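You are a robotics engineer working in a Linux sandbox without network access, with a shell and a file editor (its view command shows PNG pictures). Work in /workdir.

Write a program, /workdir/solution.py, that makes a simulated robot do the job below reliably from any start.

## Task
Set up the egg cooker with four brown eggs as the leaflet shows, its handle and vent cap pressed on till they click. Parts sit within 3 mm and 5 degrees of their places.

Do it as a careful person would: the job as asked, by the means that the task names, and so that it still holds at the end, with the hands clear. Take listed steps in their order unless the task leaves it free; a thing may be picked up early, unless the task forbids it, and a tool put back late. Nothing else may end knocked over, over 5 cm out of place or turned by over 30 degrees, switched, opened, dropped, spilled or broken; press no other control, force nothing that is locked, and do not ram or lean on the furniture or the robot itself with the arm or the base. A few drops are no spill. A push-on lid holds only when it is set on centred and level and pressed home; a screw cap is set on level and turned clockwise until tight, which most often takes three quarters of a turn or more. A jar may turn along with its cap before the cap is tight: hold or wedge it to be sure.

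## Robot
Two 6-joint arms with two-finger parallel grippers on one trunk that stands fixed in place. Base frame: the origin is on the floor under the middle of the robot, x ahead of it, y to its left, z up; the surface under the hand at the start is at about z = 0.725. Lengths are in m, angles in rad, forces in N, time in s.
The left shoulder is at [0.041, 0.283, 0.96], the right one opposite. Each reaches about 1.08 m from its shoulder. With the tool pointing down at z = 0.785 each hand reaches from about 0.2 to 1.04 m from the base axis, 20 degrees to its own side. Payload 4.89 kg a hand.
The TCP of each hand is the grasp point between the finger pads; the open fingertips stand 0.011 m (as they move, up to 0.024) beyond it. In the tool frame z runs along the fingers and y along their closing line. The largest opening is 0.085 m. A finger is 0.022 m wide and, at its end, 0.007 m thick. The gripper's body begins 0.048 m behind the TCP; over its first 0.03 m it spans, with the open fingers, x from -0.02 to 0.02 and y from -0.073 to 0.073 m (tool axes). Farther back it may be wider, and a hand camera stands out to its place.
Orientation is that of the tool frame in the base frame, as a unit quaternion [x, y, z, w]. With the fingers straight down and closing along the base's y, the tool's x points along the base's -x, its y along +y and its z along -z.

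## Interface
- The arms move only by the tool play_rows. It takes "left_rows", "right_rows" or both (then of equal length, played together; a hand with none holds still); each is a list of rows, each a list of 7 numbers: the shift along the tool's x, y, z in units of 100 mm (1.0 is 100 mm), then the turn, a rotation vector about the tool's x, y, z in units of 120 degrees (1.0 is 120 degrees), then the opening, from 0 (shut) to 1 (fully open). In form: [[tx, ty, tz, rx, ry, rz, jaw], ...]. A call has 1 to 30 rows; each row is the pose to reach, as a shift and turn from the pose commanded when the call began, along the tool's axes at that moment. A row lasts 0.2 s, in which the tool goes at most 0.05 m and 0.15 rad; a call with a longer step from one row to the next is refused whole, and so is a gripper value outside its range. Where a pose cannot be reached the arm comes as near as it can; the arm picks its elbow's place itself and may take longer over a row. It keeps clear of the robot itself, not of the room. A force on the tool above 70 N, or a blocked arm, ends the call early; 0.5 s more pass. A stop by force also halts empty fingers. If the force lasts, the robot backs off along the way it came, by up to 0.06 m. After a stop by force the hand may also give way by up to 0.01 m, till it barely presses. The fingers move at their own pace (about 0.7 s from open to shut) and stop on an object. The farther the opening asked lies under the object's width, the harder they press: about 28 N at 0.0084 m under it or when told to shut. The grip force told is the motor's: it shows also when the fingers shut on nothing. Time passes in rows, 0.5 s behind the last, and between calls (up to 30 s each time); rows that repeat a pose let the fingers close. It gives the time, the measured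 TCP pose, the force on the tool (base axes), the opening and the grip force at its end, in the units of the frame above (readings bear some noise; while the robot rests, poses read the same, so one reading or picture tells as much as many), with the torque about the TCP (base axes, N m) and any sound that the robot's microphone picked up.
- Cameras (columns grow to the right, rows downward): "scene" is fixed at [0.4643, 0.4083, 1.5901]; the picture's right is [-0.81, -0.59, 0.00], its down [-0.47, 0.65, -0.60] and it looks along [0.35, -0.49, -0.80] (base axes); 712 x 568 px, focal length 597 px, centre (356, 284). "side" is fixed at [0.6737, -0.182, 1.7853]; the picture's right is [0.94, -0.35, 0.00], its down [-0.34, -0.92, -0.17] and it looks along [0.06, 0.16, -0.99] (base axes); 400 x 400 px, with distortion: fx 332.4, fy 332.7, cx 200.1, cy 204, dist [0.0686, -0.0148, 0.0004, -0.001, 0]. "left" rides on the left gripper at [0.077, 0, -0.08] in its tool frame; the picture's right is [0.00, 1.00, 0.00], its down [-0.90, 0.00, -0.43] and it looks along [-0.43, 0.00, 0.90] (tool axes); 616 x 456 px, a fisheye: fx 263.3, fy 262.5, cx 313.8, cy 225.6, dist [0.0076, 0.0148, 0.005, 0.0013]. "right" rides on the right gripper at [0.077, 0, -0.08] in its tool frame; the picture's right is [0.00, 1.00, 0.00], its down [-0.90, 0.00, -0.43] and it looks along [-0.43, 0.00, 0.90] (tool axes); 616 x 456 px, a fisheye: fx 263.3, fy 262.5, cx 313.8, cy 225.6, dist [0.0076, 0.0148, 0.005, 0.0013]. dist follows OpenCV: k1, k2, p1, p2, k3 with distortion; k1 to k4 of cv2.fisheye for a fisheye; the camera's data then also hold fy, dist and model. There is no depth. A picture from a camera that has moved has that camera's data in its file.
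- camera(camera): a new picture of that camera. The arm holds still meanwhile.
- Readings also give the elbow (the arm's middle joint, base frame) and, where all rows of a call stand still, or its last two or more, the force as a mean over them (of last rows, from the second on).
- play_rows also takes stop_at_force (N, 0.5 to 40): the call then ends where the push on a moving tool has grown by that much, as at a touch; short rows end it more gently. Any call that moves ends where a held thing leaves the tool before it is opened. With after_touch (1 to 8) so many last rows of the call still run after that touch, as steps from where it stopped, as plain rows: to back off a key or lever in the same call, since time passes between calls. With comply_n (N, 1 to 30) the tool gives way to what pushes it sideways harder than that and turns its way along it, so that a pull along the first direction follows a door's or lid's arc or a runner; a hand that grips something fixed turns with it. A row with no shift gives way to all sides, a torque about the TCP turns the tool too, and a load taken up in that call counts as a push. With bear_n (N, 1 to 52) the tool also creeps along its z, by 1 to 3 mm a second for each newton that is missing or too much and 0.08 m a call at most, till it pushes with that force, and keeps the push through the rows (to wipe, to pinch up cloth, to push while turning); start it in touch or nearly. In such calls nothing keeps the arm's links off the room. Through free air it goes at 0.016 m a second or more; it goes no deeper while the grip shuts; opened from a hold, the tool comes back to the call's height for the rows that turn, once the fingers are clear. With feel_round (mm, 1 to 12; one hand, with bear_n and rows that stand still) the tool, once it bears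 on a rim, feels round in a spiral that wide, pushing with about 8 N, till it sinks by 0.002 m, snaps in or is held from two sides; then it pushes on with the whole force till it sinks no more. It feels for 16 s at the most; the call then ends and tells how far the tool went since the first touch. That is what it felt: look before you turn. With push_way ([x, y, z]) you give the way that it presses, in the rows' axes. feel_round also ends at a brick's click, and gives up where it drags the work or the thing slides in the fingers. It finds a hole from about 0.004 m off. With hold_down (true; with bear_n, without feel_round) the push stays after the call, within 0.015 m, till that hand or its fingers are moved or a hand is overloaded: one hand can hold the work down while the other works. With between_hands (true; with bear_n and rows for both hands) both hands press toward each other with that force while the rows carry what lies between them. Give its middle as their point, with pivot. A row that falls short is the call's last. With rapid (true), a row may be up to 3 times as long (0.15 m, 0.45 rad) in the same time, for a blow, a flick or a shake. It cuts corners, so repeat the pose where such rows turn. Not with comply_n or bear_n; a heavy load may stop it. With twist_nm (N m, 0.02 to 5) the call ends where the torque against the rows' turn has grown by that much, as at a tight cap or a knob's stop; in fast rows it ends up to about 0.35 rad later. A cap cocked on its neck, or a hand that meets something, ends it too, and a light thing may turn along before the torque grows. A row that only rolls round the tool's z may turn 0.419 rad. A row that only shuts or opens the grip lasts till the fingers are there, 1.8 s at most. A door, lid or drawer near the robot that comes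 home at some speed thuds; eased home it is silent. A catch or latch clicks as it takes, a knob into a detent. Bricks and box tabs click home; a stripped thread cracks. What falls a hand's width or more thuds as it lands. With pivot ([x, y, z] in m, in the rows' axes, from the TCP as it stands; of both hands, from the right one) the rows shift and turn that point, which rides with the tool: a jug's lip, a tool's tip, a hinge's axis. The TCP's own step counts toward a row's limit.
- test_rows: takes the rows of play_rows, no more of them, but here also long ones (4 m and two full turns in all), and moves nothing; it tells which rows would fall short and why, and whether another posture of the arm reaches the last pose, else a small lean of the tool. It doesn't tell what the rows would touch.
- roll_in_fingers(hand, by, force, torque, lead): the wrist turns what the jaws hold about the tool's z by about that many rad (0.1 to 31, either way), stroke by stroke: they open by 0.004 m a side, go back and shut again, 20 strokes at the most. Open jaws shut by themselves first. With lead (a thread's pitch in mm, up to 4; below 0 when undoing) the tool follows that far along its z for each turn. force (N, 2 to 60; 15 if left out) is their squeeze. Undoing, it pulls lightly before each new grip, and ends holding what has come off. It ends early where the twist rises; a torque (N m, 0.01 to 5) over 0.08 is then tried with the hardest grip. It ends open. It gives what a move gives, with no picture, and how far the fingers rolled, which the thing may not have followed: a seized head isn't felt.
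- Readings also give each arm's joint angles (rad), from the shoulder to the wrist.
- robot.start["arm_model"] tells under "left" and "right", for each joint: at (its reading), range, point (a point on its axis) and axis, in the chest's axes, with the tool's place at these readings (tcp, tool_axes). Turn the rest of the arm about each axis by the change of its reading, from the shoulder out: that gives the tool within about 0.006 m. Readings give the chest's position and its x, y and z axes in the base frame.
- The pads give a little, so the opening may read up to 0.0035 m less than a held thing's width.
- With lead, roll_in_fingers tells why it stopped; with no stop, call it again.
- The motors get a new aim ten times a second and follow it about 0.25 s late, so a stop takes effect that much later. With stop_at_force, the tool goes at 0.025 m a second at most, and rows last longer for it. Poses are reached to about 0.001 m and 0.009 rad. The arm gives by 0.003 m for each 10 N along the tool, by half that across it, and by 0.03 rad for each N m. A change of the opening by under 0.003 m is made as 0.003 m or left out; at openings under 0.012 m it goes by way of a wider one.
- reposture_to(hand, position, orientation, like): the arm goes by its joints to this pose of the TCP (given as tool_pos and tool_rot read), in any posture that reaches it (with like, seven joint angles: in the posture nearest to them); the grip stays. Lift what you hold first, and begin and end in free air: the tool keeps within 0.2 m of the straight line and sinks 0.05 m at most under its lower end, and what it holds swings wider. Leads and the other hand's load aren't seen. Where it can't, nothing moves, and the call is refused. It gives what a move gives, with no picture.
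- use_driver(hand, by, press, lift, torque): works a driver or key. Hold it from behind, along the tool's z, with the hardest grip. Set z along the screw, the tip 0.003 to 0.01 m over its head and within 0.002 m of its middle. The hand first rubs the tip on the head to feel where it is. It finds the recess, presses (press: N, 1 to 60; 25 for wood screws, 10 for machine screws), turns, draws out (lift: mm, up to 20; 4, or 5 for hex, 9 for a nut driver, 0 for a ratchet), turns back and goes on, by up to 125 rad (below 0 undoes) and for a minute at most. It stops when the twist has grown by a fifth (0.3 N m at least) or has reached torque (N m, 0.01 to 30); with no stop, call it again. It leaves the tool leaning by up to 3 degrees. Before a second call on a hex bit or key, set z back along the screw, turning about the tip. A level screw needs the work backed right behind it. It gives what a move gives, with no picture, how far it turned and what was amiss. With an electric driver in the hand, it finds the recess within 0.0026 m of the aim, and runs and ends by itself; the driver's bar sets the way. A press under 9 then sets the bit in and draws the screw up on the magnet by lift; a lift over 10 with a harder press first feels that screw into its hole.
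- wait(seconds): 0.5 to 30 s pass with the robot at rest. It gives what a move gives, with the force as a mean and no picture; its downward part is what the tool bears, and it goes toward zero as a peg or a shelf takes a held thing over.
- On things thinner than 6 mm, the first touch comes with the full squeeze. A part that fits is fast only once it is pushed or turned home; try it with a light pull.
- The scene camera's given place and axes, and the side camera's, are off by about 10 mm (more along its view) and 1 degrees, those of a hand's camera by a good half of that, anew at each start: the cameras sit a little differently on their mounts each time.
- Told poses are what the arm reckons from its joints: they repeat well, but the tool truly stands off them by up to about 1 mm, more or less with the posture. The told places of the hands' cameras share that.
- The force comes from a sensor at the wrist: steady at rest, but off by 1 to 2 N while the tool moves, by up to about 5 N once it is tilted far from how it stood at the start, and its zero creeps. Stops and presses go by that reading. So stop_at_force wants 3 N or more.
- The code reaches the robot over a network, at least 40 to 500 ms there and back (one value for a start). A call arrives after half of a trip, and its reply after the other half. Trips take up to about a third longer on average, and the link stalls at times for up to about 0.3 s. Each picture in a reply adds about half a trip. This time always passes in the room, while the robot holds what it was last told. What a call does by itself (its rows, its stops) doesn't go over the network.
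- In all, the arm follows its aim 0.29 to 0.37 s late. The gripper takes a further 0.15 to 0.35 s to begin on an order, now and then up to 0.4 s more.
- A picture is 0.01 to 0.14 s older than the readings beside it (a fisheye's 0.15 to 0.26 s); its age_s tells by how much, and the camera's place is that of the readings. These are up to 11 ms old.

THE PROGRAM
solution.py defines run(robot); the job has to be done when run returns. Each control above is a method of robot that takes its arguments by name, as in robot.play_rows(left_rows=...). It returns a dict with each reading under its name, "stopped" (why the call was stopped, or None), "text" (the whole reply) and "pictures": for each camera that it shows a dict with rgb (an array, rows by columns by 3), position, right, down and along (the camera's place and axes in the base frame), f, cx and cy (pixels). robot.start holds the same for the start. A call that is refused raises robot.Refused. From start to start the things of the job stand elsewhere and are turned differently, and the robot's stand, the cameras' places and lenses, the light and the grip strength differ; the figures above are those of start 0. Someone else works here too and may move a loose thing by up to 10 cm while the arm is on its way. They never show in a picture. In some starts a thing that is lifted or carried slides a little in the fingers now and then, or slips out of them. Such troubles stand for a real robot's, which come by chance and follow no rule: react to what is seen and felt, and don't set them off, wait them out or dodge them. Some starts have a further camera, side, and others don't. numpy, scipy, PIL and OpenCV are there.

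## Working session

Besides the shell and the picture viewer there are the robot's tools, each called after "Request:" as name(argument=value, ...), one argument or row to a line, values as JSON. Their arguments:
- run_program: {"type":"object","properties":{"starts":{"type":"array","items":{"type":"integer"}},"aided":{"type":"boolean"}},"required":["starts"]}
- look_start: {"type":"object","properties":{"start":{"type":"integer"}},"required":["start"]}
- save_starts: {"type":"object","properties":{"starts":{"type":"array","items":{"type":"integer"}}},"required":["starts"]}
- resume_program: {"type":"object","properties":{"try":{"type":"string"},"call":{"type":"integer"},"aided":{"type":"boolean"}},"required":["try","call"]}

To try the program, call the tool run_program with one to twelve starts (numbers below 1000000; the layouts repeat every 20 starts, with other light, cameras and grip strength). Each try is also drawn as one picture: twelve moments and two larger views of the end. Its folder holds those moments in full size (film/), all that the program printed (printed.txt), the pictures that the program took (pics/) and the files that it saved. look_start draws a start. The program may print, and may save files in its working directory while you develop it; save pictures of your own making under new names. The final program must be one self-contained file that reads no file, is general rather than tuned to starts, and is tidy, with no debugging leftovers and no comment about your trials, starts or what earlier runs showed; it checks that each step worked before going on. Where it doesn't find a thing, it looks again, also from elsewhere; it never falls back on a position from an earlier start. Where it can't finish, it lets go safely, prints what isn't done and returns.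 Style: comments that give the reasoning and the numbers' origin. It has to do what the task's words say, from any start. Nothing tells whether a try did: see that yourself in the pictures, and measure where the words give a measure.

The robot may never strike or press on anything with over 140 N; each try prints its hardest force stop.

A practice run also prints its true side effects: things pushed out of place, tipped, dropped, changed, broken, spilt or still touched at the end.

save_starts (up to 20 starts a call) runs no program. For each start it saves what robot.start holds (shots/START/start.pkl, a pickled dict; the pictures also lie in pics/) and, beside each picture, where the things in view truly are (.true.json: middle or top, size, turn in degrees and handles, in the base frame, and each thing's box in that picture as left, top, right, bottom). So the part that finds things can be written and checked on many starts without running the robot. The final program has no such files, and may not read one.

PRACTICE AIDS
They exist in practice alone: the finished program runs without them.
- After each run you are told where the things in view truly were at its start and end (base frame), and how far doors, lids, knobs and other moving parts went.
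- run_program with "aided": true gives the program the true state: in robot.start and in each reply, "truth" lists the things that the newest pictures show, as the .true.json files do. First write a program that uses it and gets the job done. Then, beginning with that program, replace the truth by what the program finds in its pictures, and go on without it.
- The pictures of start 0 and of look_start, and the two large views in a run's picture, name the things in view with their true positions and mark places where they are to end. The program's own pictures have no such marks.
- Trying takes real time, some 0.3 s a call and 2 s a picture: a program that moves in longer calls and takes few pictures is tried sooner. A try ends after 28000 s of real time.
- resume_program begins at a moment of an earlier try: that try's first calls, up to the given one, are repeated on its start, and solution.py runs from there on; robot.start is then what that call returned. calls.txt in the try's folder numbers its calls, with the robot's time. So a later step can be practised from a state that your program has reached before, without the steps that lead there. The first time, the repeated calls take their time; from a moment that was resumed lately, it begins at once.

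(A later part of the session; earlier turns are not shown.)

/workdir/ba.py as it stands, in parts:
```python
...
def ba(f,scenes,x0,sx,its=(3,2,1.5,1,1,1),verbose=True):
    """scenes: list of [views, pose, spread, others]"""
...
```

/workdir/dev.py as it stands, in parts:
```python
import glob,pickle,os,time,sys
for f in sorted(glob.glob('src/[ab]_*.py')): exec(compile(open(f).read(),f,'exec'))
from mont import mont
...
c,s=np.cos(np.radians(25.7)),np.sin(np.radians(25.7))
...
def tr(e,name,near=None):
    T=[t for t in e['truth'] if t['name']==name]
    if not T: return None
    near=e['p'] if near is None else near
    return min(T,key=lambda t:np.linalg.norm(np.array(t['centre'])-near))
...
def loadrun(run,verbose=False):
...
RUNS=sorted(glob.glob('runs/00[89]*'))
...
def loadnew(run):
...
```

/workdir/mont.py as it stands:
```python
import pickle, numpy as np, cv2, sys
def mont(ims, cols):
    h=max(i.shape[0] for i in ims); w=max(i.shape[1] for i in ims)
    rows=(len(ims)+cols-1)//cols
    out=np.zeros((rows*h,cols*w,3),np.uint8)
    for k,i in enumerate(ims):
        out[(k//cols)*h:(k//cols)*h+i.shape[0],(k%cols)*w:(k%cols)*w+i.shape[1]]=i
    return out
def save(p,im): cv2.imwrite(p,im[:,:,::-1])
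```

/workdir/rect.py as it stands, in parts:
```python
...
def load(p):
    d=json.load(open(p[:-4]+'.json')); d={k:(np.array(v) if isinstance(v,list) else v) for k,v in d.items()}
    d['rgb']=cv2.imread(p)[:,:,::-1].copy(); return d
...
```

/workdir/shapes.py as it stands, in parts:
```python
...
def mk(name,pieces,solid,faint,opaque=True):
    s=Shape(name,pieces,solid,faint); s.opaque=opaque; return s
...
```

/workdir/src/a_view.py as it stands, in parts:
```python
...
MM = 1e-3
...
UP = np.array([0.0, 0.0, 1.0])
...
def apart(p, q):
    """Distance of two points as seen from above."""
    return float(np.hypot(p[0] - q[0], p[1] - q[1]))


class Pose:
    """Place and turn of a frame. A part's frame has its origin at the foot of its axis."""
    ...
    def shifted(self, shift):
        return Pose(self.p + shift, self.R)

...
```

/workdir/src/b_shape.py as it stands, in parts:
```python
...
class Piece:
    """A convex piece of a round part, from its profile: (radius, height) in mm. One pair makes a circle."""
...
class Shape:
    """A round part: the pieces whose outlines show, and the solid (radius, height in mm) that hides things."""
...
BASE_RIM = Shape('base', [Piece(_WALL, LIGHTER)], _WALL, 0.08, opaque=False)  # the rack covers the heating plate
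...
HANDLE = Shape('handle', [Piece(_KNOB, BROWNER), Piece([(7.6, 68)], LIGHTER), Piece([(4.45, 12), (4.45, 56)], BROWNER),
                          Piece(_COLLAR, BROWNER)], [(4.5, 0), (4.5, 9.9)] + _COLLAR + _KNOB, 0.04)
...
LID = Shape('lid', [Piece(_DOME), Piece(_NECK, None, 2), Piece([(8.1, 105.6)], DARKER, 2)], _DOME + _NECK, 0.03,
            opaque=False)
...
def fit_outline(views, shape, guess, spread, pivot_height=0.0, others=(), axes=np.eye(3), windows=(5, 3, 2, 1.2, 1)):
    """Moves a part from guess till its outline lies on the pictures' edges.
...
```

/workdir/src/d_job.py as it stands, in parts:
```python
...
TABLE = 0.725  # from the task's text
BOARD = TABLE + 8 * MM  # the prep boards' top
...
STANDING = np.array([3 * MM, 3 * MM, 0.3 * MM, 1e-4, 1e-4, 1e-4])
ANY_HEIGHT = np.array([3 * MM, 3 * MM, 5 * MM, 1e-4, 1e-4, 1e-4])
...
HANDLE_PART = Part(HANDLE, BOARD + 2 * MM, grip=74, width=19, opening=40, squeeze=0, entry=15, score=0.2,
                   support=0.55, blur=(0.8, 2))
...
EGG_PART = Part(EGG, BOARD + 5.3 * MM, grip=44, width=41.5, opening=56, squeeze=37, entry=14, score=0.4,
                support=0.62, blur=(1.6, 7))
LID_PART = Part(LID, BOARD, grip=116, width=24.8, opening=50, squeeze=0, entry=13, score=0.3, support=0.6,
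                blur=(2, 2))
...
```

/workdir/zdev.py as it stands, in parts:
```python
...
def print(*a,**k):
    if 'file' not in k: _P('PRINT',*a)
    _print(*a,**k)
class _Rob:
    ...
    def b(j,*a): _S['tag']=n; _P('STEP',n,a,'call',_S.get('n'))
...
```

View /workdir/v/a.png

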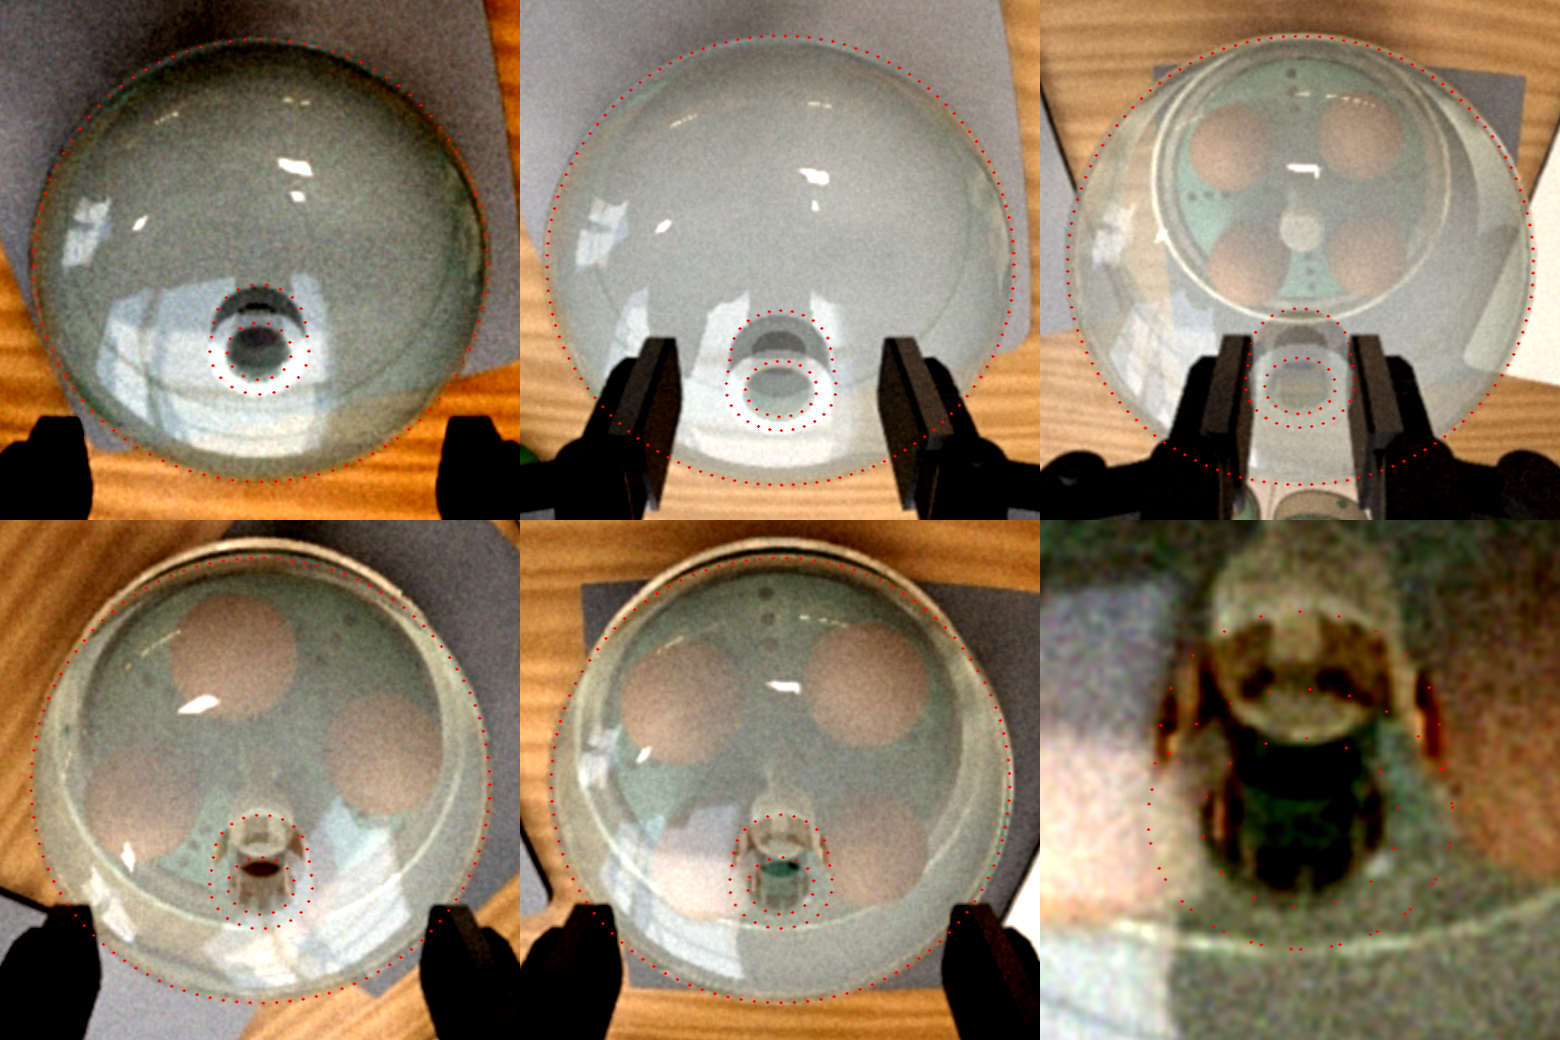

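```bash
cd /workdir; sed -i "s#src/\[ab\]_#src/[a-e]_#" dev.py; cat > t17.py <<'EOF'
from shapes import *
SK=Shape('skirt',[],[(86,0),(86,25)],0)
DOME=Shape('lid',[Piece(_DOME)],_DOME,0.03,opaque=False)
for n in (6,7,14,25):
    V=loadnew(f'runs/011_start{n}'); I=[i for i,e in enumerate(V.L) if e['tag']=='put_lid'][-3:]; vs=[V[i] for i in I]
    t=tr(vs[-1].e,'dome lid'); g=Pose(np.array(t['centre'])-0.053*UP); b=fit_outline(vs[-1:],BASE_RIM,Pose([*g.p[:2],TABLE]),STANDING).pose
    print(n,'base',(b.p-tr(vs[-1].e,'egg cooker base')['centre'])[:2]*1e3)
    for S in (DOME,LID):
      for d in ([0,0,0],[3,0,4],[-3,0,-4],[0,3,-4]):
        f=fit_outline(vs,S,g.shifted(np.array(d)*MM),ANY_HEIGHT,0.05,[(SK,g)]); print('  ',d,(f.pose.p-g.p)*1e3,round(f.support,2),round(f.seen,2),end='')
      print()
EOF
python3 t17.py
cat > t18.py <<'EOF'
from shapes import *
import collections
R=collections.defaultdict(list)
for run in RUNS[::2]:
    for v in loadrun(run):
        e=v.e
        for part,name,g0 in ((HANDLE_PART,'rack handle',0.0188),(LID_PART,'dome lid',0.024),(EGG_PART,'brown egg',0.0415)):
            if e['tag']!=name or abs(e['gap']-g0)>0.002 or not e['truth']: continue
            t=tr(e,name)
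            if t['tilt']>1 or (part is EGG_PART and len(R['egg',(0,0)])>30): continue
            g=Pose(np.array(t['centre'])-part.shape.height/2*UP); O=[]; h=tr(e,'rack handle')
            if part is EGG_PART and h: O=[(HANDLE,Pose(np.array(h['centre'])-0.034*UP))]
            for d in ((0,0),(0,4),(3,0),(-3,3)):
                q=g.shifted(v.tool.R@[d[0],0,d[1]]*MM); out=[]
                for sp in ([.3,.3,3],[3,.6,3]):
                    f=fit_outline([v],part.shape,q,np.r_[np.array(sp)*MM,[1e-4]*3],part.middle,O,v.tool.R,windows=(8,5,3,2,1.2,1)); out+=[*(v.tool.R.T@(f.pose.p-g.p)*1e3)[[0,2]],f.support]
                R[part.name,d].append(out)
for k,a in sorted(R.items()):
    a=np.array(a); print(k,len(a),'mean',a.mean(0),'sd',a.std(0),'dsup',np.percentile(a[:,5]-a[:,2],[0,10,50,90,100]))
EOF
python3 t18.py
```

```text
('egg', (-3, 3)) 31 mean [-2.98  2.78  0.47 -0.7   0.37  0.89] sd [0.02 1.35 0.08 0.55 0.54 0.09] dsup [0.23 0.3  0.4  0.49 0.57]
('egg', (0, 0)) 31 mean [-0.04 -0.41  0.79 -0.51  0.1   0.89] sd [0.09 0.58 0.14 0.56 0.48 0.08] dsup [-0.03  0.    0.07  0.31  0.36]
('egg', (0, 4)) 31 mean [-0.08 -0.28  0.79 -0.65  0.31  0.89] sd [0.09 0.59 0.13 0.56 0.54 0.09] dsup [-0.05 -0.    0.06  0.26  0.36]
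('egg', (3, 0)) 31 mean [ 2.95 -3.14  0.48 -0.42 -0.    0.89] sd [0.03 1.19 0.09 0.56 0.47 0.08] dsup [0.23 0.29 0.43 0.51 0.55]Traceback (most recent call last):
  File "/workdir/t17.py", line 3, in <module>
    DOME=Shape('lid',[Piece(_DOME)],_DOME,0.03,opaque=False)
                            ^^^^^
NameError: name '_DOME' is not defined
```

```bash
cd /workdir; sed -i 's/^SK=/from dev import _DOME\nSK=/' t17.py; python3 t17.py; python3 - <<'EOF'
import pickle,collections
L=pickle.load(open('/workdir/runs/008_start10/log.pkl','rb'))
print(collections.Counter((e['tag'],round(e['gap'],3)) for e in L))
EOF
```

```text
6 base [0.6  0.56]
   [0, 0, 0] [-0.77  0.77  2.08] 0.72 0.89   [3, 0, 4] [ 1.58  0.9  -0.61] 0.66 0.89   [-3, 0, -4] [-1.39  0.8  -1.22] 0.64 0.91   [0, 3, -4] [-1.16  1.61 -1.39] 0.65 0.91
   [0, 0, 0] [-0.58  0.41  2.23] 0.64 0.92   [3, 0, 4] [2.64 1.79 3.75] 0.48 0.9   [-3, 0, -4] [-3.23 -0.44 -3.72] 0.5 0.94   [0, 3, -4] [-1.16  1.84 -1.29] 0.53 0.93
7 base [ 0.22 -0.18]
   [0, 0, 0] [-1.03 -0.34  2.32] 0.72 0.81   [3, 0, 4] [ 1.64  0.79 -0.21] 0.64 0.79   [-3, 0, -4] [-1.72 -0.59 -0.94] 0.65 0.83   [0, 3, -4] [-0.95  0.61  1.78] 0.66 0.81
   [0, 0, 0] [-0.73 -0.09  2.67] 0.66 0.86   [3, 0, 4] [3.21 0.02 5.25] 0.46 0.82   [-3, 0, -4] [-3.38 -0.23 -1.48] 0.5 0.9   [0, 3, -4] [ 0.06  2.38 -1.95] 0.47 0.87
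14 base [0.8  0.39]
   [0, 0, 0] [-0.67 -0.05  1.52] 0.76 0.88   [3, 0, 4] [-0.67 -0.05  1.56] 0.76 0.88   [-3, 0, -4] [-0.79  0.16  0.47] 0.7 0.9   [0, 3, -4] [-0.68 -0.04  1.51] 0.76 0.88
   [0, 0, 0] [-0.63  0.06  1.35] 0.66 0.92   [3, 0, 4] [ 2.11 -0.37  4.64] 0.4 0.86   [-3, 0, -4] [-2.09 -0.33 -2.16] 0.47 0.95   [0, 3, -4] [-0.63  0.08  1.32] 0.67 0.92
25 base [-0.25  0.36]
   [0, 0, 0] [-1.1   1.11  2.27] 0.78 0.89   [3, 0, 4] [-0.99  0.64  2.34] 0.79 0.88   [-3, 0, -4] [-2.5   0.92 -0.62] 0.65 0.91   [0, 3, -4] [-1.8   1.52 -0.75] 0.71 0.9
   [0, 0, 0] [-0.85  0.6   2.33] 0.73 0.92   [3, 0, 4] [2.9 0.4 2.1] 0.47 0.91   [-3, 0, -4] [-2.36  0.07 -0.74] 0.53 0.93   [0, 3, -4] [-0.94  0.88  2.38] 0.67 0.92
Counter({('egg rack', 0.026): 4, ('egg rack', 0.085): 4, ('brown egg', 0.058): 4, ('pre brown egg', 0.058): 4, ('brown egg', 0.041): 4, ('over', 0.041): 4, ('egg cooker base', 0.0): 3, ('rack handle', 0.04): 2, ('dome lid', 0.05): 2, ('steam vent cap', 0.05): 2, ('over', 0.085): 1, ('pre egg rack', 0.026): 1, ('egg cooker base', 0.018): 1, ('over', 0.018): 1, ('pre rack handle', 0.04): 1, ('egg rack', 0.019): 1, ('over', 0.019): 1, ('pre dome lid', 0.05): 1, ('over', 0.0): 1, ('pre steam vent cap', 0.05): 1, ('dome lid', 0.032): 1, ('over', 0.032): 1})
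```

```bash
cd /workdir; sed -i "s/if e\['tag'\]!=name or abs(e\['gap'\]-g0)>0.002 or not e\['truth'\]: continue/if part is EGG_PART or e['side']!='right' or abs(e['gap']-g0)>0.002 or not e['truth']: continue/; s/RUNS\[::2\]/RUNS/" t18.py; python3 t18.py
cat > t19.py <<'EOF'
from ba import *
from dev import _DOME
SK=Shape('skirt',[],[(86,0),(86,25)],0)
zs=[0,20,35,45,52,58,64,70,75,81,86,89]
def lid2(x):
    dome=list(zip(x[:12],zs))+[(28,x[12])]
    return mk('lid',[Piece(dome)],dome,0.03,False)
d=np.array(_DOME); x0=list(np.interp(zs,d[:,1],d[:,0]))+[90.6]
SC=[]; sp=np.array([2e-3,2e-3,2e-4,1e-4,1e-4,1e-4])
for run in ['runs/011_start%d'%n for n in (6,7,14,25)]+['runs/010_start2','runs/010_start3']:
    V=loadnew(run); I=[i for i,e in enumerate(V.L) if e['tag']=='put_lid' and tr(e,'dome lid') and e['gap']>0.04 and apart(tr(e,'dome lid')['centre'],e['p'])<0.02][:7]
    A=[i for i in I if tr(V.L[i],'dome lid')['centre'][2]<0.8]; B=[i for i in I if i not in A]
    for J,z in ((A,BOARD),(B,0.781)):
        g=Pose([*tr(V.L[J[-1]],'dome lid')['centre'][:2],z]); SC.append([[V[i] for i in J],g,sp,[(SK,g)] if z>0.75 else [],None])
print([len(s[0]) for s in SC])
x=ba(lid2,SC,x0,[1]*10+[2,3,1],its=(2,1.5,1,1,1))
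S=lid2(x)
for vs,g,_,O,r in SC:
    print([np.round((fit_outline(vs,S,g.shifted(np.array(d)*MM),ANY_HEIGHT,0.05,O).pose.p-g.p)*1e3,1).tolist() for d in ([0,0,0],[3,0,4],[-3,0,-4])],round(r.support,2))
EOF
python3 t19.py
```

```text
('handle', (-3, 3)) 44 mean [-2.98  2.78  0.64 -1.92  1.5   0.73] sd [0.02 0.93 0.1  0.49 0.72 0.08] dsup [-0.08 -0.    0.07  0.25  0.4 ]
('handle', (0, 0)) 44 mean [-0.01 -0.92  0.74 -0.25 -0.7   0.77] sd [0.03 0.85 0.1  0.58 0.82 0.08] dsup [-0.19 -0.05  0.01  0.12  0.28]
('handle', (0, 4)) 44 mean [-0.06 -0.71  0.73 -1.42  0.9   0.74] sd [0.03 0.88 0.11 0.48 0.75 0.08] dsup [-0.14 -0.09 -0.    0.13  0.33]
('handle', (3, 0)) 44 mean [ 2.92 -4.45  0.62  0.42 -1.55  0.79] sd [0.02 0.92 0.1  0.69 0.86 0.08] dsup [-0.07  0.03  0.16  0.3   0.32]
('lid', (-3, 3)) 34 mean [-2.92  2.54  0.52 -0.85  0.28  0.66] sd [0.11 0.84 0.06 1.16 1.49 0.09] dsup [-0.05  0.02  0.14  0.24  0.35]
('lid', (0, 0)) 34 mean [ 0.18 -1.25  0.62  0.91 -2.1   0.71] sd [0.24 0.79 0.09 0.58 0.67 0.05] dsup [-0.01  0.02  0.08  0.2   0.34]
('lid', (0, 4)) 34 mean [ 0.11  0.41  0.59  1.01 -0.    0.64] sd [0.23 2.06 0.09 0.74 2.02 0.08] dsup [-0.18 -0.05  0.05  0.15  0.22]
('lid', (3, 0)) 34 mean [ 2.82 -2.09  0.5   1.38 -1.6   0.66] sd [0.2  1.6  0.06 0.82 1.11 0.09] dsup [-0.03 -0.    0.19  0.3   0.34]
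[4, 3, 4, 3, 4, 3, 4, 3, 4, 3, 4, 2]
[77.88, 77.65, 77.77, 77.39, 76.42, 75.38, 73.42, 70.7, 66.65, 60.87, 52.83, 43.38, 90.65] sup 0.666 0.58 mad 0.619
[77.88, 77.76, 77.75, 77.34, 76.5, 75.47, 73.5, 70.79, 66.72, 60.99, 52.83, 43.38, 90.59] sup 0.681 0.59 mad 0.595
[77.85, 77.8, 77.72, 77.29, 76.54, 75.5, 73.53, 70.84, 66.75, 61.02, 52.83, 43.38, 90.6] sup 0.691 0.58 mad 0.582
[77.83, 77.77, 77.7, 77.24, 76.59, 75.52, 73.56, 70.88, 66.77, 61.05, 52.83, 43.38, 90.6] sup 0.691 0.57 mad 0.576
[77.83, 77.75, 77.69, 77.19, 76.63, 75.54, 73.58, 70.92, 66.78, 61.07, 52.83, 43.38, 90.6] sup 0.693 0.59 mad 0.57
sd [0.17 0.21 0.06 0.06 0.06 0.05 0.07 0.07 0.11 0.16 2.   3.   1.  ]
[[0.1, -0.8, 0.9], [1.5, -0.7, 3.1], [-0.2, -1.4, -0.9]] 0.64
[[-0.7, 0.4, 1.4], [1.6, 0.9, -1.2], [-1.1, 1.1, -1.7]] 0.59
[[-0.4, -1.4, 1.2], [0.8, -0.5, 0.1], [-0.6, -1.4, 0.6]] 0.72
[[-0.9, -0.2, 1.9], [0.8, -0.8, 0.9], [-1.4, 0.2, -0.8]] 0.61
[[-0.5, -1.3, 1.1], [1.0, -0.2, 0.1], [-0.6, -1.7, -0.6]] 0.72
[[-0.6, 0.1, 1.3], [0.9, -1.0, 0.0], [-0.9, 0.2, -1.1]] 0.69
[[0.7, 0.3, 1.0], [0.7, 0.3, 1.4], [0.4, 0.2, -1.9]] 0.74
[[-0.9, 0.5, 2.0], [-0.9, 0.4, 2.0], [-1.6, 1.4, -1.2]] 0.66
[[0.1, -2.0, 0.2], [0.2, -2.0, 0.4], [-1.5, -0.5, -1.8]] 0.76
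[[-0.9, 0.4, -0.6], [2.8, -0.0, 2.2], [-1.1, 0.1, -0.6]] 0.72
[[1.5, -0.4, -0.3], [1.5, -0.4, -0.2], [1.2, -1.0, -3.0]] 0.79
[[0.2, 0.5, 1.3], [0.2, 0.5, 1.3], [-2.2, 1.5, -0.1]] 0.69
```

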